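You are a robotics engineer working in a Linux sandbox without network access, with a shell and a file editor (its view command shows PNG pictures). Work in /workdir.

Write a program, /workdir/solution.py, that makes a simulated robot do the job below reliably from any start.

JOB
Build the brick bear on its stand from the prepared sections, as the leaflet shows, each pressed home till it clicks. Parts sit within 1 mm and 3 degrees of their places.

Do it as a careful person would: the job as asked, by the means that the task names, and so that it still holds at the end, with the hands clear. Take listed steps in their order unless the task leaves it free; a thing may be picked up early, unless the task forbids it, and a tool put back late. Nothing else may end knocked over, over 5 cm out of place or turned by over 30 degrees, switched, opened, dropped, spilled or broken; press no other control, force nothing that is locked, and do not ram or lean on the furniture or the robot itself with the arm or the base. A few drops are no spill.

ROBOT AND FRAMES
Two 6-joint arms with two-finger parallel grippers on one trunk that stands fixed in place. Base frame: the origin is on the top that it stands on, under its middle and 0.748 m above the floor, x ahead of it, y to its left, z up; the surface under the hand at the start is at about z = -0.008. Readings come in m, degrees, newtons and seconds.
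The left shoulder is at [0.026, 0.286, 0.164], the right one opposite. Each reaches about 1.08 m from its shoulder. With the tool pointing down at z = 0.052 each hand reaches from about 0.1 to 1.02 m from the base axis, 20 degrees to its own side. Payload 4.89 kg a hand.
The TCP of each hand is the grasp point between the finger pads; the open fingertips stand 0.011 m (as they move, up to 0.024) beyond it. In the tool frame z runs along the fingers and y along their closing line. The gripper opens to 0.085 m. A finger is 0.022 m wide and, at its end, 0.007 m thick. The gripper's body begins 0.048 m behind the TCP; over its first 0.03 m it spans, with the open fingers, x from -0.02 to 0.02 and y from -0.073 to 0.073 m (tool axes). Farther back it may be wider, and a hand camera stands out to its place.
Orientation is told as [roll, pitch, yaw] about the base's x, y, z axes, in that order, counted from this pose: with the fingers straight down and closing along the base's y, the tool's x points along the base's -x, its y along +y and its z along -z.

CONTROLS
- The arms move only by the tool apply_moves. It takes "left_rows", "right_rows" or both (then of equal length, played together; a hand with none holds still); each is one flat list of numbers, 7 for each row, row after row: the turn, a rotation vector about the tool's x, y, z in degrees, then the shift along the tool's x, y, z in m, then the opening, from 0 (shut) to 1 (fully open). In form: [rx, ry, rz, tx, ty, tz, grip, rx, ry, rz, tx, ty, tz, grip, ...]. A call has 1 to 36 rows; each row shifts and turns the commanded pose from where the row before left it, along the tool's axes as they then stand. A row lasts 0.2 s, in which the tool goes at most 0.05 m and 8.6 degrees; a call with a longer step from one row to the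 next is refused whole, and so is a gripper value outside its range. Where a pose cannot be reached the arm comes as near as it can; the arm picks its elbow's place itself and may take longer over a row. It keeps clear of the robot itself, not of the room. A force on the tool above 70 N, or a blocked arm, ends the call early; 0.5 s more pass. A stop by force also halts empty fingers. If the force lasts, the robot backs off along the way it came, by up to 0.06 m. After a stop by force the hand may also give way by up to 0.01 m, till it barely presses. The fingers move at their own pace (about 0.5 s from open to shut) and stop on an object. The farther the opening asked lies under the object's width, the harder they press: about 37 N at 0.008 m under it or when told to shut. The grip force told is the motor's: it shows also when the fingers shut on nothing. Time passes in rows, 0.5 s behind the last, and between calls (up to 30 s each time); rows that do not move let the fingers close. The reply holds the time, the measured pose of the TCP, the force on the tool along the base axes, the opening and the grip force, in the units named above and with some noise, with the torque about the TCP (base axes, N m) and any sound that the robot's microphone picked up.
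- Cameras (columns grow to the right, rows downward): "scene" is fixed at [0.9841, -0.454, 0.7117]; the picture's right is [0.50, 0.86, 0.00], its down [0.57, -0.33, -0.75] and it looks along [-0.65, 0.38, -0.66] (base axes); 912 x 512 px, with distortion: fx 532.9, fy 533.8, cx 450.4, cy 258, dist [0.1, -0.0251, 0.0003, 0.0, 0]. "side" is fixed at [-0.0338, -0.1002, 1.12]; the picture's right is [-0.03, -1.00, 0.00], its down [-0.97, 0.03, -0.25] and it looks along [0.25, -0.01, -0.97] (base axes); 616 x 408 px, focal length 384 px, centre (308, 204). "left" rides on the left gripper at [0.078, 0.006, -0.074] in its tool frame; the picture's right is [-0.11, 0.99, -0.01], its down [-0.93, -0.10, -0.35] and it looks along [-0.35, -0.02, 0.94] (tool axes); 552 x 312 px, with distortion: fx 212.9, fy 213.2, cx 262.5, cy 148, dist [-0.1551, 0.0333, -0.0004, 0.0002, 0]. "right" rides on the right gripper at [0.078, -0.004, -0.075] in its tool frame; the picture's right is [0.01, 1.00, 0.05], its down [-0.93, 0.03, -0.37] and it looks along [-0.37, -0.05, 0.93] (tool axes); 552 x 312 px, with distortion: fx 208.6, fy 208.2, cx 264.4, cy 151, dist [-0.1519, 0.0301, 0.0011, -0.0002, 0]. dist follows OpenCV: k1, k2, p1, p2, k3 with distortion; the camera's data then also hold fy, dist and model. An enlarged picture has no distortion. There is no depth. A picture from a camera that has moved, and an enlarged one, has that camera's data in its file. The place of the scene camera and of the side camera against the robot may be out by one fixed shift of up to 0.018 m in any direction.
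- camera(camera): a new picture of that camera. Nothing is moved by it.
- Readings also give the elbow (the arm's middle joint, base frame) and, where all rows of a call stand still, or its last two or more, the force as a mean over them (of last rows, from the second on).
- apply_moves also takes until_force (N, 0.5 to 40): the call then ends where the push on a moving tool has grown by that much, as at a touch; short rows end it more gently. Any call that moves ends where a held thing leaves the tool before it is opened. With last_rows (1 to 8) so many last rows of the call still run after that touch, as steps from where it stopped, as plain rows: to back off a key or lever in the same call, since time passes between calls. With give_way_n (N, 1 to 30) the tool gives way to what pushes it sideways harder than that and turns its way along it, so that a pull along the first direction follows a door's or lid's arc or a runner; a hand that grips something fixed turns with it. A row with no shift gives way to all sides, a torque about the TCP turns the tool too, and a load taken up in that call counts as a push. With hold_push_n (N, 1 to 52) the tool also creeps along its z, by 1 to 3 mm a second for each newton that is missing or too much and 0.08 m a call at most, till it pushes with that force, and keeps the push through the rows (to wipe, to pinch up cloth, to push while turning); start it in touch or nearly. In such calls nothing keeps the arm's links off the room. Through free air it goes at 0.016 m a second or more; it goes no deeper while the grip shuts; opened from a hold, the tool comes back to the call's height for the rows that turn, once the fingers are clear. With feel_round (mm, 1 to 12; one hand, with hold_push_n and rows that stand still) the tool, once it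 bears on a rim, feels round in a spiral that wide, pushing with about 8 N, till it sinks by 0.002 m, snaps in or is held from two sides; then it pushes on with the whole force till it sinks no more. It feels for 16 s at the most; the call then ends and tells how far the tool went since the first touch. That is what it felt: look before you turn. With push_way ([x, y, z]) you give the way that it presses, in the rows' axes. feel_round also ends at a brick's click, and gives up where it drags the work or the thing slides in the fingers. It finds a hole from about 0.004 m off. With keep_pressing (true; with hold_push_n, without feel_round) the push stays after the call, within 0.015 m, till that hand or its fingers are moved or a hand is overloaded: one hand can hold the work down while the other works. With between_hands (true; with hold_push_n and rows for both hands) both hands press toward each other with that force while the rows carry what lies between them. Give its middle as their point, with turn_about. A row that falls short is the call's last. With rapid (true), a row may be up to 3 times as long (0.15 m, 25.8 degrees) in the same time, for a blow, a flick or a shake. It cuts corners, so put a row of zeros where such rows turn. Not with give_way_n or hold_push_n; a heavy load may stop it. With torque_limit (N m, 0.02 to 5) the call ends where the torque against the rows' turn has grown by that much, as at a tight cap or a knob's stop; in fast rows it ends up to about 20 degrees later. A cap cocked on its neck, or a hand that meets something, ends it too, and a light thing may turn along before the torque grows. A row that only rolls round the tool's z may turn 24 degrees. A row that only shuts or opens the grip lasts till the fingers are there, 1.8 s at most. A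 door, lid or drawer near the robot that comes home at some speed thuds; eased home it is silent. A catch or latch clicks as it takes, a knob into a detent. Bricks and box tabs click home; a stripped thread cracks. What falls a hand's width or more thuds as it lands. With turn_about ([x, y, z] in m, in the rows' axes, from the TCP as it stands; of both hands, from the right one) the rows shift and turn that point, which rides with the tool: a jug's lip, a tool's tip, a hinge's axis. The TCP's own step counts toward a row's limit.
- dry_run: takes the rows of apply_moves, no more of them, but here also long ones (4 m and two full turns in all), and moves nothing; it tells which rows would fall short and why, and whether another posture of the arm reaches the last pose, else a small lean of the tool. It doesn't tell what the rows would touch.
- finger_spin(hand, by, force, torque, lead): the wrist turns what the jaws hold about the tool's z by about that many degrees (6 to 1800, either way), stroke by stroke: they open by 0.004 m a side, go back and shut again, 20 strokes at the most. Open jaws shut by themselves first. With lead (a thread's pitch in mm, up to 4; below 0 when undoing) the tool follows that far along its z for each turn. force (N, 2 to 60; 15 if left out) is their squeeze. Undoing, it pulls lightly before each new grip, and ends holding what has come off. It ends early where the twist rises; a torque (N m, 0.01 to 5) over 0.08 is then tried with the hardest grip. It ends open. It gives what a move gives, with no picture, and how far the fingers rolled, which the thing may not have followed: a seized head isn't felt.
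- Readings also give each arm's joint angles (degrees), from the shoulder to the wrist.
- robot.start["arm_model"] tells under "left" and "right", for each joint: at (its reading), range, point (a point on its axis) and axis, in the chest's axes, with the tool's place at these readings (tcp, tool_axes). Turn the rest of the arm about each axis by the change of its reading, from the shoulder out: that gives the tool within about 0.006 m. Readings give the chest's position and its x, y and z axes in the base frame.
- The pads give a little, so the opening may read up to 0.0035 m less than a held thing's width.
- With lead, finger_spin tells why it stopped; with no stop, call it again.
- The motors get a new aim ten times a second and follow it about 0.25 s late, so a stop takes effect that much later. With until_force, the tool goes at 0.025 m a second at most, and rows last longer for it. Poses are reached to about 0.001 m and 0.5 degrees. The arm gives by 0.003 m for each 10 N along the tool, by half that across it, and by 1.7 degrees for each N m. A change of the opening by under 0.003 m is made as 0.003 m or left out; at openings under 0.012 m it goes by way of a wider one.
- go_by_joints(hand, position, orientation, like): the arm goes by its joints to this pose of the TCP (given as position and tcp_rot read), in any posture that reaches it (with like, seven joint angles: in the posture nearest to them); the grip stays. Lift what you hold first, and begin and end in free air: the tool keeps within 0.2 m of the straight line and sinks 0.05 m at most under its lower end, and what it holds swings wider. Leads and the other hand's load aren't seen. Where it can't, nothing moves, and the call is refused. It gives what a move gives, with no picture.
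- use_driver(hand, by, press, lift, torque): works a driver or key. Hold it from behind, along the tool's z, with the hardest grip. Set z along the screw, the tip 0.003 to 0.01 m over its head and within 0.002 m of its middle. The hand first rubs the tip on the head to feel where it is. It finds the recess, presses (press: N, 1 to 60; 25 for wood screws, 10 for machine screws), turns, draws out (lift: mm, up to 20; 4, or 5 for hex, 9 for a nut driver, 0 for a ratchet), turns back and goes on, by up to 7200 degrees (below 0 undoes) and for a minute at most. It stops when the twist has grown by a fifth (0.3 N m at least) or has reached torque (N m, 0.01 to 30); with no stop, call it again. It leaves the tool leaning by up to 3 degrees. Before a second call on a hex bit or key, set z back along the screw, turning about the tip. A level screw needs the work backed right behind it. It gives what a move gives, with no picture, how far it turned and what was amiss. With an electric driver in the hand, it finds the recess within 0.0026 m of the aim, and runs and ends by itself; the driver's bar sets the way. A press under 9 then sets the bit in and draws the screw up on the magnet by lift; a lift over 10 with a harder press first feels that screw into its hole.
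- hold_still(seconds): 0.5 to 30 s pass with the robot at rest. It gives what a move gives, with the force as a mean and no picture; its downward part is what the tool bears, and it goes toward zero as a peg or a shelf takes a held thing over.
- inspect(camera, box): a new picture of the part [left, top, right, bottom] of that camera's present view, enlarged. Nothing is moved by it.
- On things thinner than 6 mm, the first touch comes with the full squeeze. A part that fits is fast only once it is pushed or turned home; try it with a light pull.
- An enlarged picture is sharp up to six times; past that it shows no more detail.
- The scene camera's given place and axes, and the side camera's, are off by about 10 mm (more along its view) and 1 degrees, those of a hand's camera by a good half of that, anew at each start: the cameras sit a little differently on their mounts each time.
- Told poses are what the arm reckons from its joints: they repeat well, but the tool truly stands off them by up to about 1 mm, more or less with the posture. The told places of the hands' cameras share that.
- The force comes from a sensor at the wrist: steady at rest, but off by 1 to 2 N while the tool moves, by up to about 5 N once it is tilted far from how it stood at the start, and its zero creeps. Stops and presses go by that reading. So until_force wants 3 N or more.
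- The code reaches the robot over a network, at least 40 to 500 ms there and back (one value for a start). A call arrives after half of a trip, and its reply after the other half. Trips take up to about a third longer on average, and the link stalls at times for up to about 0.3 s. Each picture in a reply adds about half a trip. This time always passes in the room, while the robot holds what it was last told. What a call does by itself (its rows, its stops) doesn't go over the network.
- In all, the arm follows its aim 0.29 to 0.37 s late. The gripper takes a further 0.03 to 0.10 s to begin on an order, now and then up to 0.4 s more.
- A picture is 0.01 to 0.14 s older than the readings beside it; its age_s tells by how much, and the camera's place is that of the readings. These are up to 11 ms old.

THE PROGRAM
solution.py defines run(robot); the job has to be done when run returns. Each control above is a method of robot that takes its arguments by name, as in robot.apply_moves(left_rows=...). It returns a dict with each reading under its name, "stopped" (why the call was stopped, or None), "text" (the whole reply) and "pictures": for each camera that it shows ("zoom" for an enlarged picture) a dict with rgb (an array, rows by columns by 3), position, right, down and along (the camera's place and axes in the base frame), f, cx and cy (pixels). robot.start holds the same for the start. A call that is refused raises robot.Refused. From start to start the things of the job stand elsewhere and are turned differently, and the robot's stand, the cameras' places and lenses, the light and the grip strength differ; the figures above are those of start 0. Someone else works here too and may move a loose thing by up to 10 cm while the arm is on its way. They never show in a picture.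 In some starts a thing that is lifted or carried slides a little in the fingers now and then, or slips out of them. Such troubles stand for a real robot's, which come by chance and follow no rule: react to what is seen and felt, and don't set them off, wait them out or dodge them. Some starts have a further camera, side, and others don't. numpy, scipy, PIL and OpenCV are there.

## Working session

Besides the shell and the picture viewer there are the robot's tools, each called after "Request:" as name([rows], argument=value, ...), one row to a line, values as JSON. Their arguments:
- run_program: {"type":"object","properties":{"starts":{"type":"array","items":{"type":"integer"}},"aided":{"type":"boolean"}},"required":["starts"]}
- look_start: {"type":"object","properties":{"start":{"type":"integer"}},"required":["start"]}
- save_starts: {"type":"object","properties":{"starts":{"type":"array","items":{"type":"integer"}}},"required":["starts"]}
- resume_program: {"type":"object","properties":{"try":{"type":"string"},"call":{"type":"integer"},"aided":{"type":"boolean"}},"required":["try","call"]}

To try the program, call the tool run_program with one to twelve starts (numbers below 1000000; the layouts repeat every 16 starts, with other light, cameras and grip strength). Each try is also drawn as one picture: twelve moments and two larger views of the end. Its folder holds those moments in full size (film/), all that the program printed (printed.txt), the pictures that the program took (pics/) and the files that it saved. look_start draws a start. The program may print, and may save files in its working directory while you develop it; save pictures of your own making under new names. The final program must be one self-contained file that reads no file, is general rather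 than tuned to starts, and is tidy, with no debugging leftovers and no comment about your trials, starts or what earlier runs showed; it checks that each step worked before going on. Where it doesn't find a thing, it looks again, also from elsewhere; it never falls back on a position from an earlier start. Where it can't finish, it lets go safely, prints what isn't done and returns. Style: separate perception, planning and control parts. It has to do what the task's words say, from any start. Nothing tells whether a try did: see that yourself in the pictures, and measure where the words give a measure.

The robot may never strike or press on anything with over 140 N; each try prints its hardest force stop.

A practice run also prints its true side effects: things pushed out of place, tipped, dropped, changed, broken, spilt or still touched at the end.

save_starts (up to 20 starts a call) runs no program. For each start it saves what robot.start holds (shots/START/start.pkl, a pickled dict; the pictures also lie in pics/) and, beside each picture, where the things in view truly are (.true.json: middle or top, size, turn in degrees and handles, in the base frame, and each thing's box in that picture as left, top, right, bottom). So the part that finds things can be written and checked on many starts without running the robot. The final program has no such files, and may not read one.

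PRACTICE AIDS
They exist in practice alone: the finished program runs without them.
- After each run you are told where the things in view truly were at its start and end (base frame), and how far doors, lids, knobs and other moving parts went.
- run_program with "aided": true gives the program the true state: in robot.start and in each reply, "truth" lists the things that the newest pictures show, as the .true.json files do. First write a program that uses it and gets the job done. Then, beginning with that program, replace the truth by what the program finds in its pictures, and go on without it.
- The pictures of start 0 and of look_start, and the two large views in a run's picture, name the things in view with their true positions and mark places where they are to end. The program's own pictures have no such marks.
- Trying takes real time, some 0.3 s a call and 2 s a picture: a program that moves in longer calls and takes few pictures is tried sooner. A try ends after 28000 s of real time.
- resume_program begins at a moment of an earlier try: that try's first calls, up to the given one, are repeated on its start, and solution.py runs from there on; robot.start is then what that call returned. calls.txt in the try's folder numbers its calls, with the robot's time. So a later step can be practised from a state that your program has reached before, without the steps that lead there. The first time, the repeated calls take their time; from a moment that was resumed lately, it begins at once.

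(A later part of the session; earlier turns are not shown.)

```bash
cd /workdir && cat dev/lg.sh; awk '/STEP hat/{f=1} f' runs/029_start31/log.txt | grep -v ' id ' | cut -c1-110 | head -150
```

```text
#!/bin/bash
# compact log view
for d in "$@"; do echo "== $d"; grep -E "GAUGE|AWKWARD|##|PICK|PUT|seatable|Traceback|cpu" $d/log.txt | grep -v "is home" | sed 's/np.float64//' | cut -c1-${W:-130}; echo "scans $(grep -c SCAN $d/log.txt)"; grep " dry " $d/log.txt | sed -E 's/^[0-9]+ dry (.) [0-9]+ row [0-9]+: /\1 /' | cut -c1-38 | sort | uniq -c | tr -s ' ' | tr '\n' ';'; echo; done
1501 STEP hat
1501 PICK left hat ([443.9, -216.4, -0.6], 70.6, 0.0) roll -61 lean 0 2
1530 inhand 75 [ 0.53 0.04 0.04 -0. 0.06 0. ]
1530 bear [ 0.18 -0.61 -0.41 0.02 0.02 -0.11] 0.69
1535 inhand 76 [ 0.12 0.03 0.04 -0. 0.03 0. ]
1538 hover [-0.44 -0.16 26.54] [-0.02 0.13 -0.2 ] [ 0.59 -0.53 0.4 ]
1541 hover [-0.34 -0.16 22.84] [-0.02 0.13 -0.2 ] [-0.68 0.16 0.75]
1542 hover [-0.34 -0.16 22.84] [-0.02 0.13 -0.2 ] [-0.7 0.15 0.76]
1544 push [-0.25 0.94 22.04] [-0.02 0.13 -0.2 ] [ 0.29 -0.24 -0.45]
1546 push [-0.34 -0.16 20.84] [-0.02 0.13 -0.2 ] [ 0.12 -0.32 -0.99]
1548 push [-0.34 -0.06 19.74] [-0.02 0.13 -0.2 ] [ 0.24 -0.68 -0.59]
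1550 push [ 0.36 -0.46 18.74] [-0.02 0.23 -0.2 ] [-2.17 0.07 -0.42]
1551 push [ 0.26 -0.26 17.74] [-0.02 0.13 -0.2 ] [-0.15 -1.26 -0.58]
1553 push [ 0.16 -0.16 16.74] [-0.02 0.13 -0.2 ] [-0.29 -0.82 -0.48]
1555 push [ 0.16 -0.16 15.64] [-0.02 0.13 -0.2 ] [-0.18 -1. -0.38]
1556 push [-0.13 -1.16 13.54] [-0.02 0.13 -0.2 ] [ 0.23 -0.14 -0.48]
1558 push [-0.13 -1.06 11.34] [-0.02 0.13 -0.2 ] [ 0.43 -0.57 0.13]
1560 push [-0.13 -1.16 9.24] [-0.02 0.13 -0.2 ] [ 0.01 -0.79 0.01]
1562 push [-0.13 -1.26 7.24] [-0.02 0.13 -0.2 ] [ 0.53 -0.06 -0.36]
1564 push [ 0.07 -1.06 5.54] [-0.02 0.13 -0.2 ] [ 0.45 -0.09 -0.31]
1565 push [-0.03 -0.96 3.34] [-0.02 0.13 -0.2 ] [ 0.17 -0.27 -0.16]
1567 push [-0.03 -0.96 2.34] [-0.02 0.13 -0.2 ] [ 0.26 -0.43 -0.27]
1569 push [-0.03 -0.96 2.44] [-0.02 0.13 -0.2 ] [ 0.26 -0.45 -0.26]
1570 push [-0.13 -0.96 2.14] [-0.02 0.13 -0.2 ] [ 0.45 -0.34 1.99]
1572 push [-0.13 -0.96 2.14] [-0.02 0.13 -0.2 ] [ 0.89 -0.09 4.24]
1574 push [-0.03 -1.06 2.14] [ 0.08 0.33 -0.2 ] [-1.3 0.75 7.95]
1576 press [-0.03 -1.06 2.14] [-0.02 0.23 -0.2 ] [0.78 0.01 4.51]
1578 find_studs [-0.04 0.34 1.94] [-0.12 0.23 -0.2 ] [ 0.27 -2.45 3.95]
1579 find_studs [-0.23 -0.96 2.04] [ 0.08 0.13 -0.2 ] [1.48 1.02 4.27]
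1581 find_studs [ 0.77 -0.75 2.24] [-0.02 0.43 -0.2 ] [-3.55 0.11 3.7 ]
1583 find_studs [-0.14 0.04 2.14] [-0.12 0.23 -0.2 ] [ 1.65 -1.29 3.76]
1584 find_studs [ 0.17 -1.16 2.14] [ 0.08 0.23 -0.2 ] [-0.21 0.99 4.26]
1586 find_studs [ 0.56 -0.16 2.04] [-0.12 0.43 -0.2 ] [-3.12 -2.42 3.34]
1588 find_studs [-0.24 -0.06 2.24] [-0.02 0.13 -0.2 ] [ 2.24 -0.56 4.57]
1590 find_studs [ 0.46 -0.36 1.94] [-0.02 0.43 -0.2 ] [-2.66 -0.04 3.75]
1592 find_studs [0.05 1.14 2.04] [-0.12 0.13 -0.2 ] [ 0.4 -1.71 4.03]
1593 find_studs [-0.43 -0.66 1.94] [ 0.08 0.13 -0.2 ] [0.92 0.49 4.77]
1595 find_studs [ 0.56 -0.16 2.04] [-0.02 0.43 -0.2 ] [-3.61 -1.09 3.34]
1597 find_studs [-0.04 0.64 1.84] [-0.02 0.13 -0.2 ] [ 2.57 -0.23 3.97]
1598 find_studs [-0.13 -1.26 2.24] [ 0.08 0.23 -0.2 ] [0.57 1.56 4.3 ]
1600 find_studs [0.35 0.94 2.14] [-0.12 0.33 -0.2 ] [-1.24 -1.59 3.42]
1602 find_studs [-0.74 -0.36 2.24] [ 0.08 0.03 -0.2 ] [2.35 0.8 4.45]
1604 find_studs [ 0.27 -0.76 2.24] [-0.02 0.33 -0.2 ] [-2.21 0.39 3.26]
1606 find_studs [-0.35 0.84 1.84] [-0.12 0.13 -0.2 ] [ 0.79 -1.87 3.54]
1607 find_studs [-0.43 -0.86 1.94] [ 0.18 0.13 -0.2 ] [2.7 1.8 4. ]
1609 find_studs [0.76 0.15 2.04] [-0.12 0.43 -0.2 ] [-3.73 -2.25 3.74]
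1611 find_studs [-0.44 0.14 1.94] [-0.02 0.03 -0.2 ] [ 3.71 -0.52 4.49]
1612 find_studs [ 0.27 -0.96 2.04] [ 0.08 0.33 -0.2 ] [-2.7 1.01 3.48]
1614 find_studs [0.26 0.54 1.84] [-0.12 0.23 -0.2 ] [-0.69 -2.55 3.63]
1616 find_studs [-0.74 -0.56 2.04] [ 0.08 0.03 -0.2 ] [2.54 1.14 4.83]
1618 find_studs [ 0.56 -0.16 2.14] [-0.02 0.43 -0.2 ] [-3.17 -0.88 3.43]
1621 ! left None pop [0.68 0.33 0.09]
1621 INSERTED False
1624 inhand 77 [-0.05 -0.03 -0.02 -0. 0.04 0. ]
1624 bear [ 0.38 0.51 -0.22 -0.01 0.03 -0.14] 0.60
1628 SCAN ('left', ([315.4, -234.7, 279.7], -92.8, 179.8))
1633 inhand 79 [-0.09 -0.02 -0.1 -0. 0.05 0. ]
1633 bear [ 0.59 -0.06 -0.04 -0. 0.03 -0.11] 0.64
1638 inhand 80 [ 0.11 0.03 0. -0. 0.05 0. ]
1640 hover [ 0.05 0.12 26.44] [ 0.16 -0.04 0.03] [ 1.13 -0.73 0.51]
1644 hover [-0.14 -0.88 21.94] [ 0.16 -0.04 0.03] [-0.7 0.67 0.42]
1646 hover [-0.14 -0.88 21.94] [ 0.16 -0.04 0.03] [-0.73 0.79 0.48]
1647 push [-0.14 -0.88 21.94] [ 0.16 -0.04 0.03] [ 0.02 -0.03 -0.09]
1649 push [-1.24 -0.59 20.84] [ 0.16 -0.04 0.03] [ 0.09 -0.61 -0.61]
1651 push [-0.64 -0.68 19.64] [ 0.16 -0.04 0.03] [-0.78 -0.79 -0.55]
1652 push [-0.74 -0.68 19.14] [0.16 0.06 0.03] [-0.55 -0.92 1.64]
1654 push [-0.64 -0.68 19.14] [0.16 0.06 0.03] [-0.32 -0.89 2.78]
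1656 find_studs [ 0.65 0.33 17.64] [ 0.16 -0.04 0.03] [-0.1 -0.91 -0.54]
1658 push [ 0.35 0.23 16.44] [ 0.16 -0.04 0.03] [-0.27 -0.71 -0.41]
1659 push [ 0.65 0.33 15.24] [ 0.16 -0.04 0.03] [-0.57 -0.61 -0.73]
1661 push [ 0.35 0.13 13.24] [ 0.16 -0.04 0.03] [ 0.09 -0.65 -0.01]
1663 push [ 0.26 -0.77 11.54] [ 0.16 -0.04 0.03] [-0.07 -1.14 -0.14]
1665 push [ 0.26 -0.97 9.34] [ 0.16 -0.04 0.03] [ 0.23 -0.59 -0.47]
1666 push [ 0.16 -0.78 7.04] [ 0.16 -0.04 0.03] [ 0.05 -0.8 -0.55]
1668 push [ 0.16 -0.98 4.94] [0.16 0.06 0.03] [-0.43 -0.44 -0.26]
1670 push [ 0.06 -0.88 3.94] [0.16 0.06 0.03] [-0.2 -0.68 -0.04]
1672 push [-0.13 -1.98 2.84] [ 0.16 -0.04 0.03] [-0.41 -0.92 -0.08]
1673 push [-0.13 -1.98 2.84] [ 0.16 -0.04 0.03] [-0.53 -0.97 -0.08]
1675 push [-0.23 -1.78 1.94] [ 0.16 -0.04 0.03] [-0.25 -0.39 -0.46]
1677 push [-0.23 -1.78 1.44] [0.16 0.06 0.03] [-0.3 -0.24 2.33]
1678 push [-0.23 -1.78 1.44] [0.16 0.06 0.03] [-0.33 -0.23 2.61]
1680 push [-0.23 -1.88 1.44] [0.16 0.16 0.03] [0.66 0.34 6.75]
1682 push [-0.13 -1.88 1.24] [ 0.17 0.16 -0.07] [ 1.57 0.78 10.74]
1684 press [-0.23 -1.88 1.34] [0.16 0.06 0.03] [-0.43 -0.12 2.8 ]
1685 find_studs [-0.94 -0.89 1.24] [0.06 0.06 0.03] [ 0.82 -1.34 2.51]
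1687 find_studs [-0.14 -1.38 1.54] [0.16 0.26 0.03] [-2.31 -1.26 2.14]
1689 find_studs [-0.55 0.82 1.34] [0.06 0.06 0.03] [-0.25 -2.39 3.07]
1691 push [-0.55 0.82 1.34] [0.16 0.06 0.03] [-0.5 -1.91 3.13]
1692 push [-0.65 0.12 1.34] [ 0.16 0.06 -0.07] [ 1.05 -0.46 6.82]
1694 push [-0.55 0.12 1.34] [0.16 0.16 0.03] [-1.53 -0.26 10.47]
1696 push [-0.65 0.12 1.34] [ 0.16 0.06 -0.07] [ 2.17 -0.19 14.87]
1698 press [-0.65 0.22 1.34] [0.16 0.06 0.03] [-0.09 -1.35 2.9 ]
1699 find_studs [-0.74 -0.88 1.44] [ 0.26 -0.04 0.03] [ 0.29 -0.07 2.53]
1701 find_studs [ 0.16 -0.48 1.34] [ 0.07 0.26 -0.07] [-3.72 -1.67 2.12]
1703 find_studs [-0.65 0.22 1.34] [ 0.16 -0.04 0.03] [ 1.37 -1.03 2.56]
1704 find_studs [-0.04 -1.28 1.14] [0.26 0.16 0.03] [-3.07 1.03 2.18]
1706 find_studs [0.05 0.12 1.24] [0.06 0.16 0.03] [-2.22 -2.77 2.28]
1708 push [-0.05 0.12 1.24] [0.16 0.06 0.03] [-0.74 -1.69 2.62]
1710 push [-0.05 0.12 1.24] [0.16 0.16 0.03] [ 0.35 -1.13 6.73]
1712 push [-0.34 -0.78 1.34] [0.16 0.16 0.03] [ 1.31 -0.2 11.52]
1713 push [-0.34 -0.78 1.34] [ 0.17 0.16 -0.07] [ 1.86 -0.06 15.48]
1715 press [-0.45 -0.18 1.34] [0.06 0.06 0.03] [-0.63 -2.73 2.96]
1717 find_studs [-0.94 -0.39 1.64] [ 0.16 -0.04 0.03] [ 1.8 -0.9 2.81]
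1718 find_studs [ 0.05 -0.28 1.34] [0.16 0.26 0.03] [-3.52 -0.62 1.91]
1720 push [-0.14 -1.18 1.34] [0.26 0.06 0.03] [-0.65 0.19 4.71]
1722 find_studs [-0.55 0.32 1.34] [0.06 0.06 0.03] [ 0.44 -2.41 4.19]
1724 find_studs [-0.94 -0.99 1.24] [ 0.26 -0.04 -0.07] [0.67 1.85 5.25]
1726 find_studs [ 0.35 -0.27 1.54] [0.06 0.26 0.03] [-4.12 -1.34 4. ]
1727 find_studs [-0.95 -0.09 1.44] [ 0.16 -0.14 0.03] [ 3.45 -0.76 5.04]
1729 find_studs [-0.34 -1.38 1.14] [0.16 0.16 0.03] [-2.96 0.63 3.92]
1731 find_studs [-0.25 0.12 1.44] [-0.04 0.16 0.03] [-1.58 -3.23 3.95]
1732 push [-0.25 0.12 1.44] [0.06 0.06 0.03] [ 0.04 -1.71 4.3 ]
1734 push [-0.35 0.02 1.44] [0.06 0.06 0.03] [ 1.11 -1.13 8.42]
1736 push [-0.35 0.02 1.44] [0.06 0.06 0.03] [ 2.01 -0.41 12.6 ]
1738 push [-0.14 -0.38 1.44] [0.16 0.16 0.03] [-0.6 -0.22 15.94]
1739 press [-0.25 -0.08 1.44] [0.06 0.06 0.03] [-0.68 -2.92 4.41]
1741 find_studs [-0.84 -1.18 1.44] [0.26 0.06 0.03] [ 1.02 -0.18 4.86]
1743 find_studs [-0.14 -0.98 1.54] [ 0.07 0.26 -0.07] [-3.81 -1.23 3.95]
1744 find_studs [-0.95 0.61 1.34] [0.06 0.06 0.03] [ 1.31 -2.33 4.3 ]
1746 find_studs [-0.33 -1.88 1.54] [0.26 0.06 0.03] [-0.42 1.06 5.12]
1748 find_studs [0.15 0.22 1.44] [-0.03 0.26 -0.07] [-4.5 -3.05 3.86]
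1750 push [-0.05 0.12 1.44] [0.06 0.06 0.03] [-1.18 -1.38 4.4 ]
1752 push [-0.15 -0.08 1.44] [0.06 0.06 0.03] [ 0.13 -1.1 8.46]
1753 push [-0.04 -0.38 1.24] [0.16 0.06 0.03] [ 0.79 -0.97 12.67]
1755 push [-0.04 -0.48 1.24] [0.16 0.06 0.03] [ 1.66 -0.08 16.82]
1757 press [-0.05 0.02 1.24] [-0.04 0.06 0.03] [-0.86 -2.52 5.07]
1758 find_studs [-1.25 -0.29 1.24] [ 0.06 -0.14 0.03] [ 3.59 -1.43 5.43]
1760 find_studs [ 0.26 -1.27 1.54] [0.16 0.26 0.03] [-3.94 0.03 4.79]
1763 INSERTED False
1763 ## Setback: the hat did not find its studs.
1764 inhand 81 [ 0.02 -0.03 -0.04 -0. 0.05 0. ]
1777 ! left row 17 the force on the tool cha None [0.1 0.2 1.1] [340.4, -1.5, 24.5]
1780 PUT left ([340.4, -0.5, -0.6], 89.9, 0.0)
1780 STEP hat
1780 PICK left hat ([340.4, -0.5, -0.6], 89.9, 0.0) roll 41 lean 0 2
1802 inhand 83 [-0.21 -0.14 0.03 0.01 -0.02 0.01]
1802 bear [ 0.01 0.66 -0.4 -0. -0. 0.18] 0.67
1808 inhand 84 [-0. -0.01 -0. 0. -0.02 0. ]
1810 hover [ 0.19 -0.28 26.97] [ 0.01 -0.12 0.04] [ 0.45 -0.75 1.11]
1813 hover [-0.71 -0.08 22.67] [ 0.01 -0.12 0.04] [-0.42 0.3 -0.49]
1815 hover [-0.71 -0.18 22.67] [ 0.01 -0.12 0.04] [-0.41 0.32 -0.54]
1817 push [-0.51 -0.18 21.47] [ 0.01 -0.12 0.04] [-0.13 -0.09 -0.05]
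1819 push [-0.71 -0.18 20.47] [ 0.01 -0.12 0.04] [ 0.14 -0.02 0.07]
1820 push [-0.91 -0.19 19.47] [ 0.01 -0.12 0.04] [ 0.49 -0.07 -0.06]
1822 push [-0.61 -0.18 18.27] [ 0.01 -0.12 0.04] [0.37 0.21 0.16]
1824 push [-0.61 -0.18 18.27] [ 0.01 -0.12 0.04] [0.34 0.35 0.3 ]
1826 push [-0.31 0.22 16.97] [ 0.01 -0.12 0.04] [-0.18 -0.02 -0.17]
1827 push [-0.51 0.02 15.97] [ 0.01 -0.12 0.04] [ 0.93 -0.59 0.16]
1829 push [ 0.59 -0.28 13.77] [ 0.01 -0.12 0.04] [0.14 0.17 0.52]
1831 push [ 0.29 -0.08 11.87] [ 0.01 -0.02 0.04] [-0.23 -0.07 0.47]
```

```bash
cd /workdir; cat dev/stat.py dev/stat2.py
```

```text
import sys,re,numpy as np
np.set_printoptions(precision=2,suppress=True,linewidth=200)
S={}
for d in sys.argv[1:]:
    name=None
    for l in open(d+'/log.txt'):
        w=l.split()
        if w[1:2]==['STEP']: name=' '.join(w[2:]).replace('first ','1').replace('second ','2'); n=0; last=None; click=False; t=False; fmax=0
        elif name and w[1:2]==['TAMP']: t=True
        elif name and len(w)>1 and w[1] in('push','find_studs','press') and not t:
            last=np.array([float(x) for x in re.findall(r'-?\d+\.\d*',l)]); n+=w[1]=='find_studs'
        elif name and 'click' in l and not t: click=True
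        elif w[1:2]==['INSERTED']:
            S.setdefault(name,[]).append([d[-2:],w[2]=='True',click,n,last,None]); n=0
        elif w[1:2]==['TAMPED'] and name in S: S[name][-1][5]=w[2]=='True'
for k,v in S.items():
    g=np.array([x[4][:2] for x in v if x[5]])
    print('%-6s'%k[:6],'mean',g.mean(axis=0),'sd',g.std(axis=0),' '.join('%d%s'%(x[3],'F' if not x[1] else 'T' if not x[5] else '' if x[2] else 's') for x in v))
import sys,re,numpy as np
np.set_printoptions(precision=1,suppress=True,linewidth=200)
S={}
for d in sys.argv[1:]:
    name=None
    for l in open(d+'/log.txt'):
        w=l.split()
        if w[1:2]==['STEP']: name=w[-1] if w[-1]!='piece' else w[2]; lev=None
        elif name and len(w)>1 and w[1] in('push','find_studs','press'):
            last=np.array([float(x) for x in re.findall(r'-?\d+\.\d*',l)])
            if lev is None and last[8]>2 and last[2]<5: lev=last[2]
        elif w[1:2]==['INSERTED']: ins=last[2]
        elif w[1:3]==['TAMPED','True']: S.setdefault(name,[]).append((lev,ins,last[2]))
for k,v in S.items():
    v=np.array(v,float); print('%-6s'%k,len(v),'level',np.nanpercentile(v[:,0],[0,50,100]),'sunk',np.percentile(v[:,1],[0,50,100]),'tamp',np.percentile(v[:,2],[0,10,50,90,100]))
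```

```bash
cd /workdir && python3 dev/stat.py runs/029_*; python3 dev/stat2.py runs/029_*; awk '/STEP hat/{f=1} f' runs/029_start31/log.txt | grep -v ' id ' | cut -c1-110 | awk '$1>1840' | head -50
```

```text
1boot  mean [ 0.21 -0.03] sd [0.44 0.4 ] 3 1s 1 0 0 1 0 3 1 5 13
2boot  mean [ 0.05 -0.02] sd [0.36 0.28] 1 1 3 3 0 0 0 1 0 1 0
1leg   mean [0.1  0.04] sd [0.57 0.33] 1 2 1 1 0 1 2 1 0 0 3
2leg   mean [0.24 0.12] sd [0.29 0.33] 1 4 13 0 3 1 3 3 0 0 0
hip pi mean [0.1  0.05] sd [0.3  0.41] 1 4 3 1 6 1 1 2 1s 3 4
chest  mean [0.01 0.26] sd [0.22 0.37] 1 1s 6 2s 4 2 1 2 2 1s 1
scarf  mean [-0.04 -0.05] sd [0.4 0.2] 1 2 6 1 1 0 2 1 1 1s 2
1arm   mean [0.04 0.03] sd [0.34 0.55] 1 1 3 4 7 2s 5 6 2 1 2
2arm   mean [ 0.23 -0.07] sd [0.4  0.42] 1 1 6 1 1 3s 3 4 3 7 2
head   mean [-0.11  0.13] sd [0.31 0.35] 1 4 1 1 2 1 1 2 2 1 1
1ear   mean [0.21 0.01] sd [0.46 0.62] 0 3 3s 1 1 1 3 24F 2 2 1 0
2ear   mean [ 0.14 -0.04] sd [0.45 0.4 ] 0 2 1 0 0 2 1 0 1 1 8
hat    mean [ 0.12 -0.12] sd [0.25 0.75] 5 13 24F 0 8 1 24F 0T 0 5 20 4 24F 24F 0T 5
boot   22 level [0.5 1.1 1.9] sunk [-0.9 -0.3 -0.1] tamp [1.2 1.4 1.6 1.8 1.9]
leg    22 level [0.9 1.9 2.4] sunk [-0.8  0.3  0.7] tamp [1.3 1.3 1.5 1.8 1.8]
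hip    11 level [0.6 1.3 1.9] sunk [-1.8 -0.6 -0. ] tamp [1.4 1.5 1.7 1.8 1.8]
chest  11 level [0.8 1.3 1.7] sunk [-1.5 -0.7  0.1] tamp [1.4 1.4 1.6 1.8 1.8]
scarf  11 level [0.9 1.5 1.8] sunk [-1.  -0.2  0.2] tamp [1.3 1.4 1.5 1.8 1.9]
arm    22 level [0.5 2.2 2.6] sunk [-0.9  0.4  1. ] tamp [-0.3 -0.3  0.   0.2  0.2]
head   11 level [1.2 1.6 1.8] sunk [-1.1 -0.3  0.2] tamp [1.3 1.4 1.6 1.8 1.9]
ear    22 level [1.1 1.7 2.1] sunk [-0.5  0.1  0.7] tamp [-0.5 -0.3 -0.1  0.1  0.2]
hat    10 level [1.6 1.9 2.4] sunk [-0.1  0.2  0.5] tamp [-0.4 -0.1  0.   0.1  0.2]
1841 push [-0.21 -0.28 1.97] [ 0.01 -0.12 0.04] [-0.25 -0.75 0.74]
1843 push [-0.41 -0.38 1.67] [ 0.01 -0.02 0.04] [-1.23 -0.57 1.8 ]
1844 push [-0.41 -0.38 1.47] [ 0.01 -0.02 0.04] [-0.31 -0.17 4.78]
1846 push [-0.61 -0.18 1.27] [ 0.01 -0.02 0.04] [0.21 0.02 7. ]
1848 ! left None click [ 0.06 0.65 10.26]
1848 push [-0.91 -0.49 0.17] [-0.09 0.08 0.04] [0.61 0.37 9.69]
1850 press [-0.91 -0.59 0.17] [ 0.01 -0.02 0.04] [0.55 0.27 5.47]
1850 INSERTED True
1852 TAMP
1858 hover [-0.24 0.07 7.1 ] [0.1 0.3 0.05] [ 0.11 -1.13 -0.21]
1862 hover [-0.24 -0.03 4. ] [ 0. -0.1 0.05] [0.62 0. 0.6 ]
1863 hover [-0.24 -0.03 4.1 ] [ 0. -0.1 0.05] [ 0.63 -0.01 0.63]
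1865 push [-0.44 0.07 3. ] [ 0. -0.1 0.05] [-0.32 0.17 -0.11]
1867 push [-0.34 -0.03 1.9 ] [ 0. -0.1 0.05] [-0. 0.32 0.79]
1868 push [-0.34 -0.03 0.8 ] [ 0. -0.1 0.05] [-0.15 0.31 0.26]
1870 push [-0.54 0.07 0. ] [ 0. -0.1 0.05] [-0.28 0.05 0.7 ]
1872 push [-0.54 0.17 0. ] [ 0. -0.1 0.05] [0.03 0.06 3.14]
1874 push [-0.54 0.17 -0.1 ] [ 0. -0.1 0.05] [0.76 0.5 7.48]
1876 push [-0.54 0.07 -0.1 ] [-0.1 -0. 0.05] [ 1.33 0.68 11.56]
1877 push [-0.24 0.37 -0.1 ] [-0.2 0.2 0.05] [-1.74 -0.43 15.58]
1879 push [-0.54 0.17 -0.1 ] [-0.2 0.1 0.05] [ 1.73 0.99 19.54]
1881 push [-0.24 0.37 -0.2 ] [-0.3 0.3 0.05] [-0.54 0.18 23.17]
1882 push [-0.44 0.27 -0.2 ] [-0.2 0.1 0.05] [ 2.99 1.8 27.49]
1884 push [-0.24 0.37 -0.2 ] [-0.3 0.3 0.05] [ 0.62 1.12 31.2 ]
1886 push [-0.24 0.37 -0.2 ] [-0.4 0.4 0.05] [ 0.68 1.51 34.63]
1888 push [-0.14 0.57 -0.3 ] [-0.6 0.5 0.05] [ 0.53 -0.32 37.98]
1889 push [-0.14 0.57 -0.3 ] [-0.6 0.5 0.05] [ 1.18 -0.03 42.01]
1891 press [-0.44 0.37 0. ] [ 0. -0.1 0.05] [-0.44 0.65 4.72]
1892 TAMPED False 0
1896 SECTION (np.float64(0.66994037084673), (np.float64(0.0007471754653750522), np.float64(0.3464322129263467)
1896 ## The hat is home.
1897 park left
1913 ## The bear is built.
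1913 cpu 70.639419428
```

```bash
cd /workdir && ls runs/029_start31 | grep -v snap; for d in runs/029_*; do echo -n "$d: "; awk '/STEP hat/{f=1} f' $d/log.txt | awk '$2=="find_studs"{n++} $2=="PICK"{printf "PICK "} $2=="INSERTED"{printf "%d%s ", n, substr($3,1,1); n=0} /pop/{printf "pop "} /click/{printf "click "} $2=="TAMPED"{printf "tamp%s ", $3}'; echo; done
```

```text
calls.txt
film
film.png
log.txt
pics
printed.txt
rec.pkl
solution.py
runs/029_start17: PICK click 5T tampTrue 
runs/029_start18: PICK click 13T tampTrue 
runs/029_start21: PICK PICK 24F click 0T tampTrue 
runs/029_start24: PICK click 8T tampTrue 
runs/029_start26: PICK click 1T tampTrue 
runs/029_start28: PICK 24F 0T tampFalse PICK click 0T tampTrue 
runs/029_start29: PICK click 5T tampTrue 
runs/029_start3: PICK PICK pop click click click 20T tampTrue 
runs/029_start30: PICK click 4T tampTrue 
runs/029_start31: PICK pop 24F 24F PICK click 0T tampFalse 
runs/029_start71: PICK click 5T tampTrue 
```

```bash
cd /workdir && for s in 21 28; do echo == $s; awk '/STEP hat/{f=1} f' runs/029_start$s/log.txt | grep -v ' id ' | awk '$2!="push" && $2!="hover" || ($2=="push" && $5+0<3)' | sed 's/find_studs/fs/' | cut -c1-90 | awk '/TAMP$/{exit} {print}' | head -64; done
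```

```text
== 21
1217 STEP hat
1217 PICK right hat ([340.3, -250.1, -6.8], 59.2, 0.0) roll -38 lean 0 2
1237 inhand 64 [-0.18 0.63 -2.65 -0.12 -0.79 -0.05]
1237 ## Setback: the hat slid in the fingers.
1238 inhand 65 [-0.02 0.02 -0. -0.01 0. -0.01]
1250 ! right row 17 the force on the tool cha None [0.6 0. 0.3] [359.5, -100.0, 21.0]
1253 PUT right ([360.2, -100.3, -6.8], -90.1, 0.0)
1253 STEP hat
1253 PICK right hat ([360.2, -100.3, -6.8], -90.1, 0.0) roll -29 lean 0 2
1273 inhand 67 [ 0.18 0.67 -0.06 -0.01 -0.02 0. ]
1273 bear [-0.46 -1.38 -0.27 0.01 -0.01 -0.09] 0.75
1277 inhand 68 [ 0.01 0.05 -0.09 -0. -0.02 -0. ]
1287 push [ 0. 0.4 20.54] [-0.02 0.09 0.28] [-0.24 0.29 0.04]
1288 push [ 0.01 0.5 19.34] [-0.02 0.09 0.28] [-0.2 0.25 -0.02]
1290 push [ 0.01 0.5 19.34] [0.08 0.19 0.28] [ 0.26 -0.05 2.37]
1292 fs [ 0.59 -1.64 18.14] [-0.02 0.09 0.28] [-0.34 0.28 0.19]
1293 push [ 0.49 -1.63 17.14] [-0.02 0.09 0.28] [-0.22 0.31 -0.07]
1295 push [ 0.49 -1.63 17.14] [-0.02 0.09 0.28] [-0.21 0.33 -0.03]
1296 push [ 0.32 -1.12 15.34] [-0.02 0.09 0.28] [-0.2 0.13 -0.16]
1299 push [ 0.13 -1.01 11.34] [-0.02 0.09 0.28] [-0.55 0.14 -0.29]
1301 push [ 0.23 -1.02 9.24] [-0.02 0.09 0.28] [-0.88 0.1 -0.28]
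1307 push [ 0.03 -1. 2.54] [-0.02 0.09 0.28] [-0.34 0.32 -0.44]
1309 push [-0.27 -0.99 1.84] [-0.02 0.09 0.28] [-0.27 0.26 0.62]
1310 push [-0.27 -0.99 1.84] [0.08 0.09 0.28] [-0.09 -0.01 2.28]
1312 push [-0.27 -0.99 1.84] [0.08 0.09 0.28] [-0.14 -0.03 2.36]
1314 push [-0.37 -0.88 1.74] [0.18 0.09 0.18] [ 0.35 -0.45 6.77]
1315 push [-0.33 -0.18 1.84] [ 0.28 -0.01 0.18] [ 0.79 -0.53 11.09]
1317 press [-0.32 -0.08 1.84] [0.08 0.09 0.28] [-0.15 -0.09 2.55]
1318 fs [ 0.08 -0.01 1.84] [-0.02 0.19 0.28] [-2.2 -0.24 2.1 ]
1320 fs [-0.42 0.02 1.84] [ 0.08 -0.01 0.28] [1.9 0.04 2.35]
1321 fs [ 0.15 -0.61 1.84] [0.08 0.19 0.28] [-2.31 0.51 2.16]
1323 fs [-0.16 1.01 1.64] [-0.02 0.09 0.28] [-0.01 -0.85 2.11]
1324 fs [-0.37 -0.98 1.84] [ 0.18 -0.01 0.28] [0.88 1.67 2.16]
1326 fs [ 0.35 -0.52 2.04] [-0.02 0.19 0.28] [-2.17 0.21 2.14]
1328 fs [-0.5 0.33 2.04] [-0.02 -0.11 0.28] [ 3.2 -0.83 3.14]
1329 fs [-0.19 -1.29 1.84] [0.08 0.09 0.28] [-0.15 1.31 2.17]
1331 fs [0.3 0.38 1.74] [-0.02 0.09 0.28] [-0.59 -0.67 2.16]
1332 fs [-0.43 -0.28 1.84] [ 0.08 -0.11 0.28] [2.69 1.04 2.39]
1334 fs [ 0.94 -0.75 1.94] [0.08 0.29 0.28] [-3.42 0.93 2.23]
1335 fs [-0.18 0.61 1.84] [-0.02 -0.01 0.28] [ 1.71 -1.17 2.83]
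1337 fs [-0.27 -0.99 1.74] [ 0.18 -0.01 0.28] [0.96 1.44 2.59]
1338 fs [0.69 0.06 1.94] [-0.02 0.29 0.28] [-2.67 -0.72 2.31]
1340 fs [-0.59 0.43 1.94] [-0.02 -0.11 0.28] [ 3.42 -0.7 3.01]
1342 fs [ 0.44 -0.83 2.04] [0.08 0.19 0.28] [-1.94 1.23 2.71]
1343 fs [0.14 1.09 1.84] [-0.02 0.09 0.28] [ 0.03 -1.1 2.71]
1345 fs [-0.32 0.02 1.64] [ 0.18 -0.11 0.28] [2.24 1.31 2.86]
1346 fs [ 0.85 -0.65 1.94] [0.08 0.29 0.28] [-3.27 0.74 2.68]
1348 fs [-0.25 1.21 1.74] [-0.02 -0.01 0.28] [ 2.52 -0.88 3.07]
1350 fs [-0.08 -1.1 1.94] [0.08 0.09 0.28] [-0.2 1.1 2.42]
1351 fs [0.51 0.57 1.74] [-0.12 0.19 0.28] [-2.17 -1.66 2.32]
1353 fs [-0.92 -0.05 1.94] [ 0.08 -0.21 0.28] [ 3.62 -0.2 2.98]
1355 INSERTED False
1358 inhand 69 [-0.1 0. -0.08 -0. -0.02 -0. ]
1358 bear [-0.33 0.72 -0.25 -0.03 -0.02 0.07] 0.82
1362 inhand 70 [ 0.03 0.01 -0.08 -0. -0.01 -0. ]
1370 push [ 0.18 -0.09 21.75] [ 0.02 0.06 -0.3 ] [ 0.12 0.25 -0.09]
1371 push [ 0.09 0.11 20.75] [ 0.02 0.06 -0.3 ] [ 0.1 0.24 -0.1 ]
1373 push [ 0.22 0.6 19.85] [ 0.02 0.06 -0.3 ] [ 0.18 0.35 -0.14]
1374 push [ 0.02 0.52 18.55] [ 0.02 0.06 -0.3 ] [ 0.05 0.25 -0.12]
1376 push [ 0.02 0.62 17.85] [ 0.02 0.06 -0.3 ] [ 0.15 0.3 -0.2 ]
1378 push [ 0.22 0.6 16.65] [ 0.02 0.06 -0.3 ] [0.19 0.49 0.03]
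1379 push [ 0.02 0.62 15.75] [ 0.02 0.06 -0.3 ] [ 0.28 0.54 -0.17]
1392 push [0.04 1.02 1.75] [ 0.02 0.06 -0.3 ] [ 0.25 -0.04 -0.23]
1393 push [0.45 1.09 1.35] [ 0.02 0.26 -0.3 ] [-2.2 -0.54 1.28]
== 28
1270 STEP hat
1270 park left
1281 PICK right hat ([125.3, 251.1, -0.4], 30.2, 0.0) roll -43 lean 0 2
1312 inhand 71 [ 0.02 0.39 0.01 -0.01 -0.04 -0. ]
1312 bear [-0.16 -0.47 -0.1 -0.01 -0.01 -0.33] 0.72
1316 inhand 72 [ 0.06 0.04 0.03 -0. -0.04 -0. ]
1324 push [ 0.04 0.22 21.93] [ 0.1 -0.24 0.14] [ 0.02 -0.13 0.21]
1325 push [ 0.07 0.41 20.83] [ 0.1 -0.24 0.14] [ 0.07 -0.44 -0.05]
1327 push [ 0.07 0.41 19.53] [ 0.1 -0.24 0.14] [-0.19 -0.59 -0.08]
1328 push [ 0.15 -0.31 19.23] [ 0.1 -0.34 0.14] [-0.33 -0.55 0.5 ]
1330 push [ 0.15 -0.31 19.23] [ 0.1 -0.34 0.14] [-0.89 -0.43 2.61]
1332 fs [-0.58 0.73 18.13] [ 0.1 -0.34 0.14] [ 1.5 -0.98 -0.12]
1345 push [-0.79 -0.45 2.83] [ 0.1 -0.34 0.14] [-0.62 -0.6 0.02]
1347 push [-0.95 -0.22 1.83] [ 0.1 -0.34 0.14] [-0.78 -0.51 -0.26]
1348 push [-1.05 -0.2 1.83] [ 0.1 -0.44 0.14] [ 1.84 -0.28 1.92]
1350 push [-0.97 -0.32 1.83] [ 0.2 -0.34 0.14] [-1.21 0.31 4.78]
1352 push [-0.97 -0.32 1.83] [ 0.1 -0.34 0.14] [-1.36 0.35 4.86]
1353 push [-1.07 -0.3 1.83] [ 0.2 -0.44 0.14] [0.83 1.07 9.42]
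1355 push [-0.89 -0.43 1.73] [ 0.2 -0.24 0.14] [-2.84 2.17 14.8 ]
1356 press [-0.89 -0.43 1.83] [ 0.2 -0.24 0.14] [-1.68 0.71 5.18]
1358 fs [-0.51 -1.21 1.73] [ 0.2 -0.34 0.14] [-1.26 1.36 4.82]
1359 fs [-0.24 0.37 1.73] [ 0. -0.24 0.14] [-3.25 -1.72 4.6 ]
1361 fs [-1.01 -0.01 1.83] [ 0.1 -0.54 0.14] [2.96 0.02 4.69]
1362 fs [-0.26 -0.95 1.93] [ 0.2 -0.24 0.14] [-2.09 0.82 5.08]
1364 fs [-0.17 0.76 1.73] [ 0. -0.24 0.14] [-0.31 -2.19 4.72]
1366 fs [-0.64 -0.17 1.83] [ 0.2 -0.44 0.14] [1.29 0.45 5.06]
1367 fs [-0.14 -0.26 1.83] [ 0.1 -0.24 0.14] [-2.62 0.36 5.16]
1369 fs [-0.76 0.86 1.63] [ 0. -0.44 0.14] [ 1.2 -1.15 4.84]
1370 fs [-0.58 -1. 1.73] [ 0.2 -0.24 0.14] [-0.57 1.55 5.19]
1372 fs [-0.11 0.55 1.73] [ 0. -0.14 0.14] [-2.78 -1.96 4.91]
1373 fs [-0.98 0.19 1.83] [ 0.1 -0.54 0.14] [ 3.07 -0.51 4.75]
1375 fs [ 0.24 -0.94 2.03] [ 0.2 -0.14 0.14] [-4.45 0.96 5.56]
1376 fs [-0.17 0.76 1.73] [-0.1 -0.24 0.14] [-1.25 -2.52 4.88]
1378 fs [-0.61 -1.19 1.63] [ 0.2 -0.34 0.14] [0.54 0.66 4.71]
1379 fs [ 0.15 -0.31 1.93] [ 0. -0.04 0.14] [-4.37 -1.72 4.9 ]
1381 fs [-0.85 0.37 1.93] [ 0. -0.44 0.14] [ 1.93 -2.16 4.09]
1382 fs [ 0.09 -1.21 1.63] [ 0.2 -0.24 0.14] [-1.95 0.97 4.89]
1384 fs [-0.11 0.55 1.83] [-0.2 -0.14 0.14] [-3.55 -2.84 4.99]
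1386 fs [-1.12 -0.6 1.73] [ 0.1 -0.44 0.14] [ 2.44 -0.03 4.99]
1387 fs [ 0.16 -0.82 1.83] [ 0.1 -0.14 0.14] [-4.3 -0.25 5.01]
1389 fs [-0.4 1.21 1.83] [-0.1 -0.34 0.14] [ 0.42 -1.35 4.95]
1390 fs [-0.29 -1.66 1.83] [ 0.2 -0.24 0.14] [-0.65 1.67 5.27]
1392 fs [ 0.46 -0.26 1.83] [0. 0.06 0.14] [-4.87 -1.6 5.11]
1394 INSERTED False
1397 inhand 73 [ 0.01 -0.05 0. -0. -0.04 -0.01]
1397 bear [-0.19 0.2 -0.29 -0.02 0.01 -0.47] 0.74
1401 inhand 74 [ 0.03 0.01 -0.01 -0. -0.05 -0. ]
1413 push [ 0.06 0.19 19.05] [ 0.11 -0.14 0.09] [0.08 0.17 0.06]
1415 push [ 0.14 0.07 18.15] [ 0.11 -0.14 0.09] [ 0.42 -0.09 -0.1 ]
1416 push [ 0.16 0.17 16.95] [ 0.11 -0.14 0.09] [ 0.45 -0.03 -0.13]
1418 push [ 0.24 0.06 15.85] [ 0.11 -0.14 0.09] [ 0.59 -0.35 0.17]
1419 push [ 0.03 -0.01 13.85] [ 0.11 -0.14 0.09] [ 0.61 -0.41 -0.19]
1421 push [ 0.24 0.06 11.45] [ 0.11 -0.14 0.09] [ 0.21 -0.44 0.31]
1424 push [ 0.42 -0.07 7.65] [ 0.11 -0.14 0.09] [ 0.18 -0.21 0.37]
1429 push [0.14 0.07 2.95] [ 0.11 -0.14 0.09] [ 0.73 -0.18 0.23]
1430 push [ 0.42 -0.07 2.75] [ 0.21 -0.04 0.19] [-2.23 0.17 2.04]
1432 push [0.44 0.03 1.85] [ 0.21 -0.04 0.09] [-0.95 0.64 5.49]
1433 push [ 0.41 -0.17 1.85] [ 0.21 -0.04 0.19] [-1.58 1.21 10.54]
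1435 press [ 0.41 -0.17 1.85] [ 0.21 -0.14 0.09] [-0.39 0.38 3.39]
1435 INSERTED True
```

```bash
cd /workdir && grep -h " ! " runs/02[5-9]_*/log.txt | grep -v "None click\|None pop\|force on the tool cha" | cut -c1-150; cat src/e_arm.py | sed -n 1,45p
```

```text
739 ! right stopped in row 5 (right hand): the held thing left the tool; the commanded pose is now the measured one None [-1.1 0.8 0.7]
684 ! left row 8 the held thing left the t thud [ 0. 0.4 -0.6] [240.8, -55.3, 116.0]
379 ! right row 5 the held thing left the t None [0.8 0.1 1.4] [361.6, 185.1, 63.4]
1254 ! left row 7 the held thing left the t None [0.4 0.1 0.9] [365.9, 73.3, 134.1]
1533 ! left row 5 the held thing left the t None [ 0.4 -0.2 0.3] [307.3, -36.9, 127.3]
977 ! left row 21 the held thing left the t thud [ 0.4 0.3 -0.6] [250.1, 58.3, 235.6]

# ======================================================================================
# Planning: the arm's build and its ways
# ======================================================================================

FULL_OPENING = 85 * MM
FINGER_WIDTH = 22 * MM
ROLL_LIMIT = 168.0
LINK_RADII = (0.08, 0.06, 0.07, 0.05, 0.06, 0.06, 0.05)
POST = np.array([[(-58, -58, 0), (58, 58, 70)], [(-170, -45, 0), (58, 45, 130)], [(-40, -35, 0), (25, 35, 1100)]]) * MM


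def tool_down(position, facing):
    """The tool pointing down, with its camera on the side that faces the given way."""
    return frame(position, turn("z", facing) @ np.diag([1.0, -1.0, -1.0]))


def tip_reach(opening):
    """How far the fingertips stand beyond the TCP: they swing forward as they close."""
    link = 59 * MM
    return 24 * MM - link + np.sqrt(link ** 2 - (opening / 2 - 5.5 * MM) ** 2)


def finger_boxes(opening):
    tip, half, x = tip_reach(opening), opening / 2, FINGER_WIDTH / 2
    one = np.array([[(-x, half, tip - 38 * MM), (x, half + 7.5 * MM, tip)],
                    [(-x, half, tip - 38 * MM), (x, half + 14 * MM, tip - 14 * MM)],
                    [(-x - 3 * MM, half + 3 * MM, -60 * MM), (x + 3 * MM, half + 30 * MM, tip - 34 * MM)]])
    return np.vstack([one, np.sort(one * (1, -1, 1), axis=1)])


@lru_cache(maxsize=64)
def hand_points(opening):
    """Points on the fingers, the gripper's body and the camera, in the tool's axes."""
    body = np.array([[(-20, -70, -95), (20, 70, -48)], [(-40, -45, -150), (40, 45, -78)],
                     [(-62, -22, -125), (-40, 22, -78)], [(58, -26, -125), (106, 26, -68)]]) * MM
    return np.vstack([box_surfaces(finger_boxes(opening), 11 * MM), box_surfaces(body, 20 * MM)])


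class Linkage:
    """The kinematics of one arm in its elbow-up posture, from the arm model."""

    def __init__(self, start, side):
        model, chest = start["arm_model"][side], np.array(start["chest position"])
        points, across = np.array(model["point"]) + chest, np.array(model["axis"][1])
```

```bash
cd /workdir && cat dev/lib.py dev/ed.py dev/r.py
```

```text
import glob,pickle,sys,time,os
import numpy as np
from PIL import Image
np.set_printoptions(precision=2,suppress=True,linewidth=200)
for _f in sorted(glob.glob('/workdir/src/*.py')):
    exec(compile(open(_f).read(),_f,'exec'),globals())
SHAPES = [STAND, BOOT, LEG, HIP, CHEST, SCARF, ARM, HEAD, EAR, HAT]
BY={s.name:s for s in SHAPES}
def tshape(t):
    n=t['name'].replace('brick bear ','').replace('weighted ',''); return BY.get(n)
def tpose(t,flip=0):
    s=tshape(t); R=turn('z',t['yaw']+flip); p=np.array(t['centre'])-R@s.middle; p[2]=t['foot_top_z'][0]
    return frame(p,R)
def tposes(TT):
    out=[];na=0
    for t in TT:
        s=tshape(t)
        if s is None: continue
        out.append((s,tpose(t,180 if (s is ARM and na==0) else 0),t)); na+=s is ARM
    return out
def overlay(view,bodies,k=1):
    im=cv2.resize((view.rgb*255).astype(np.uint8),None,fx=k,fy=k,interpolation=cv2.INTER_CUBIC)
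    for b in bodies:
        m=EdgeMatches(b,view,b.visible_edges(view),0.5*MM); a=m.agreement()
        for p,w in zip(view.project(transform(b.pose,m.points)),a):
            q=((p+.5)*k-.5)*16
            cv2.circle(im,(int(q[0]),int(q[1])),18,(0,255,255) if w>.35 else (255,0,255),-1,cv2.LINE_AA,4)
    return im
def sheet(ims,cols,out):
    h=max(i.shape[0] for i in ims);w=max(i.shape[1] for i in ims)
    M=np.zeros((h*((len(ims)+cols-1)//cols),w*cols,3),np.uint8)
    for i,im in enumerate(ims): M[(i//cols)*h:(i//cols)*h+im.shape[0],(i%cols)*w:(i%cols)*w+im.shape[1]]=im
    Image.fromarray(M).save(out)
def pv(T): return np.concatenate([T[:3,3]*1000,to_rotvec(T[:3,:3])])
def load_rec(d):
    R=pickle.load(open(f'/workdir/runs/{d}/rec.pkl','rb'))
    return R
def rview(r):
    pic=dict(r['picture']); pic['rgb']=cv2.imdecode(pic['rgb'],1)
    m=Mount(); m.error,m.gauged=r['error'],r['gauged']
    return View(pic,m,r['screens'],r.get('tool'))
def rshapes(r): return [bear_after(r['done']) if n=='bear' else BY[n] for n in r['shapes']]
def pw(T): return np.round(T[:3,3]*1000,1).tolist(),round(float(yaw_of(T)),1),round(float(tilt_of(T)),1)
def rshow(r):
    v=rview(r); b=[]
    if r['kind']=='id' and r['result']:
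        n,pose=r['result'][:2]; b=[Body(bear_after(r['done']) if n=='bear' else BY[n],pose,ON_TABLE,[v])]
    if r['kind']=='hand': b=[Body(BY[r['shape']],v.tool@r['result'],ON_TABLE,[v])]
    return overlay(v,b)
class FakeRobot:
    class Refused(Exception): pass
    def __init__(s,n): s.start=pickle.load(open(f'/workdir/shots/{n%16}/start.pkl','rb'))
    def dry_run(s,**k): return dict(text='every row is in reach')
def load_snap(d,pat='*',i=-1):
    f=sorted(glob.glob(f'/workdir/runs/{d}/snap_{pat}.pkl'),key=lambda f:int(f.split('_')[-1][:-4]))[i]; S=pickle.load(open(f,'rb'))
    b=Builder(FakeRobot(int(d.split('start')[1]))); sc=b.scene; sc.level=S['level']; b.crew.done=S['done']
    sc.parts=[Thing(BY[n],p) for n,p in S['parts']]; sc.bear=Thing(bear_after(S['done']),S['bear'])
    if S['leaflet']: sc.leaflet=Thing(Leaflet(S['leaflet'][0][0,1,0]*2),S['leaflet'][1])
    for h,x in zip(b.crew.hands,S['hands']):
        for k in('aim','opening','parked','level'): setattr(h,k,x[k])
        h.mount.error,h.mount.gauged=x['error'],True
    return b
def why(h,pose,opening=FULL_OPENING,without=()):
    L=h.linkage.balls(pose)
    if L is None: return 'reach/roll %.0f'%h.linkage.roll(pose)
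    P=transform(pose,hand_points(opening))@np.eye(3,4); out=[]
    for t in h.plan.scene.things():
        if t in without: continue
        for nm,B in(('link',L),('hand',P)):
            d=box_distance(transform(inverse(t.pose),B[:,:3])[:,None],t.shape.boxes[:,0],t.shape.boxes[:,1]).min(axis=1)-B[:,3]
            if d.min()<0.008: out.append((getattr(t.shape,'name',type(t.shape).__name__),nm,int(d.argmin()//9) if nm=='link' else np.round(hand_points(opening)[d.argmin()]*1000).tolist(),round(float(d.min()*1000))))
    return out
def truth_builder(n):
    import json
    T={}
    for f in glob.glob(f'/workdir/shots/{n}/pics/*.true.json'):
        J=json.load(open(f)); J=J if isinstance(J,list) else J.get('things',J)
        for t in J: T[(t['name'],tuple(t['centre']))]=t
    b=Builder(FakeRobot(n)); sc=b.scene
    for s,p,t in tposes(list(T.values())):
        if s is STAND: sc.bear=Thing(bear_after(0),p); sc.level=p[2,3]
        else: sc.parts.append(Thing(s,p))
    t=[t for t in T.values() if 'leaflet' in t['name']][0]; w,d,h=t['size']
    sc.leaflet=Thing(Leaflet(w),frame((*t['centre'][:2],t['foot_top_z'][0]),turn('z',t['yaw']+90))@frame((-d/2,0,0)))
    for h in b.crew.hands: h.aim=h.linkage.pose(h.linkage.around_base(0.3,135*h.linkage.outward,PARK_HEIGHT),0); h.parked=True
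    return b
def rep(p,*pairs):
    p='/workdir/src/'+p; s=open(p).read()
    for a,b in zip(pairs[::2],pairs[1::2]):
        if isinstance(a,tuple):
            i=s.index(a[0]); j=s.index(a[1],i); s=s[:i]+b+s[j:]
        else:
            assert s.count(a)==1,(a,s.count(a)); s=s.replace(a,b)
    open(p,'w').write(s)
exec(open('/workdir/dev/lib.py').read())
ims=[]
for a in sys.argv[2:]:
    d,ii=a.split(':'); R=load_rec(d)
    for i in ii.split(','):
        im=rshow(R[int(i)]); cv2.putText(im,d+':'+i,(4,14),0,0.45,(0,255,0)); ims.append(im)
sheet(ims,int(sys.argv[1]),'/tmp/r.png')
```

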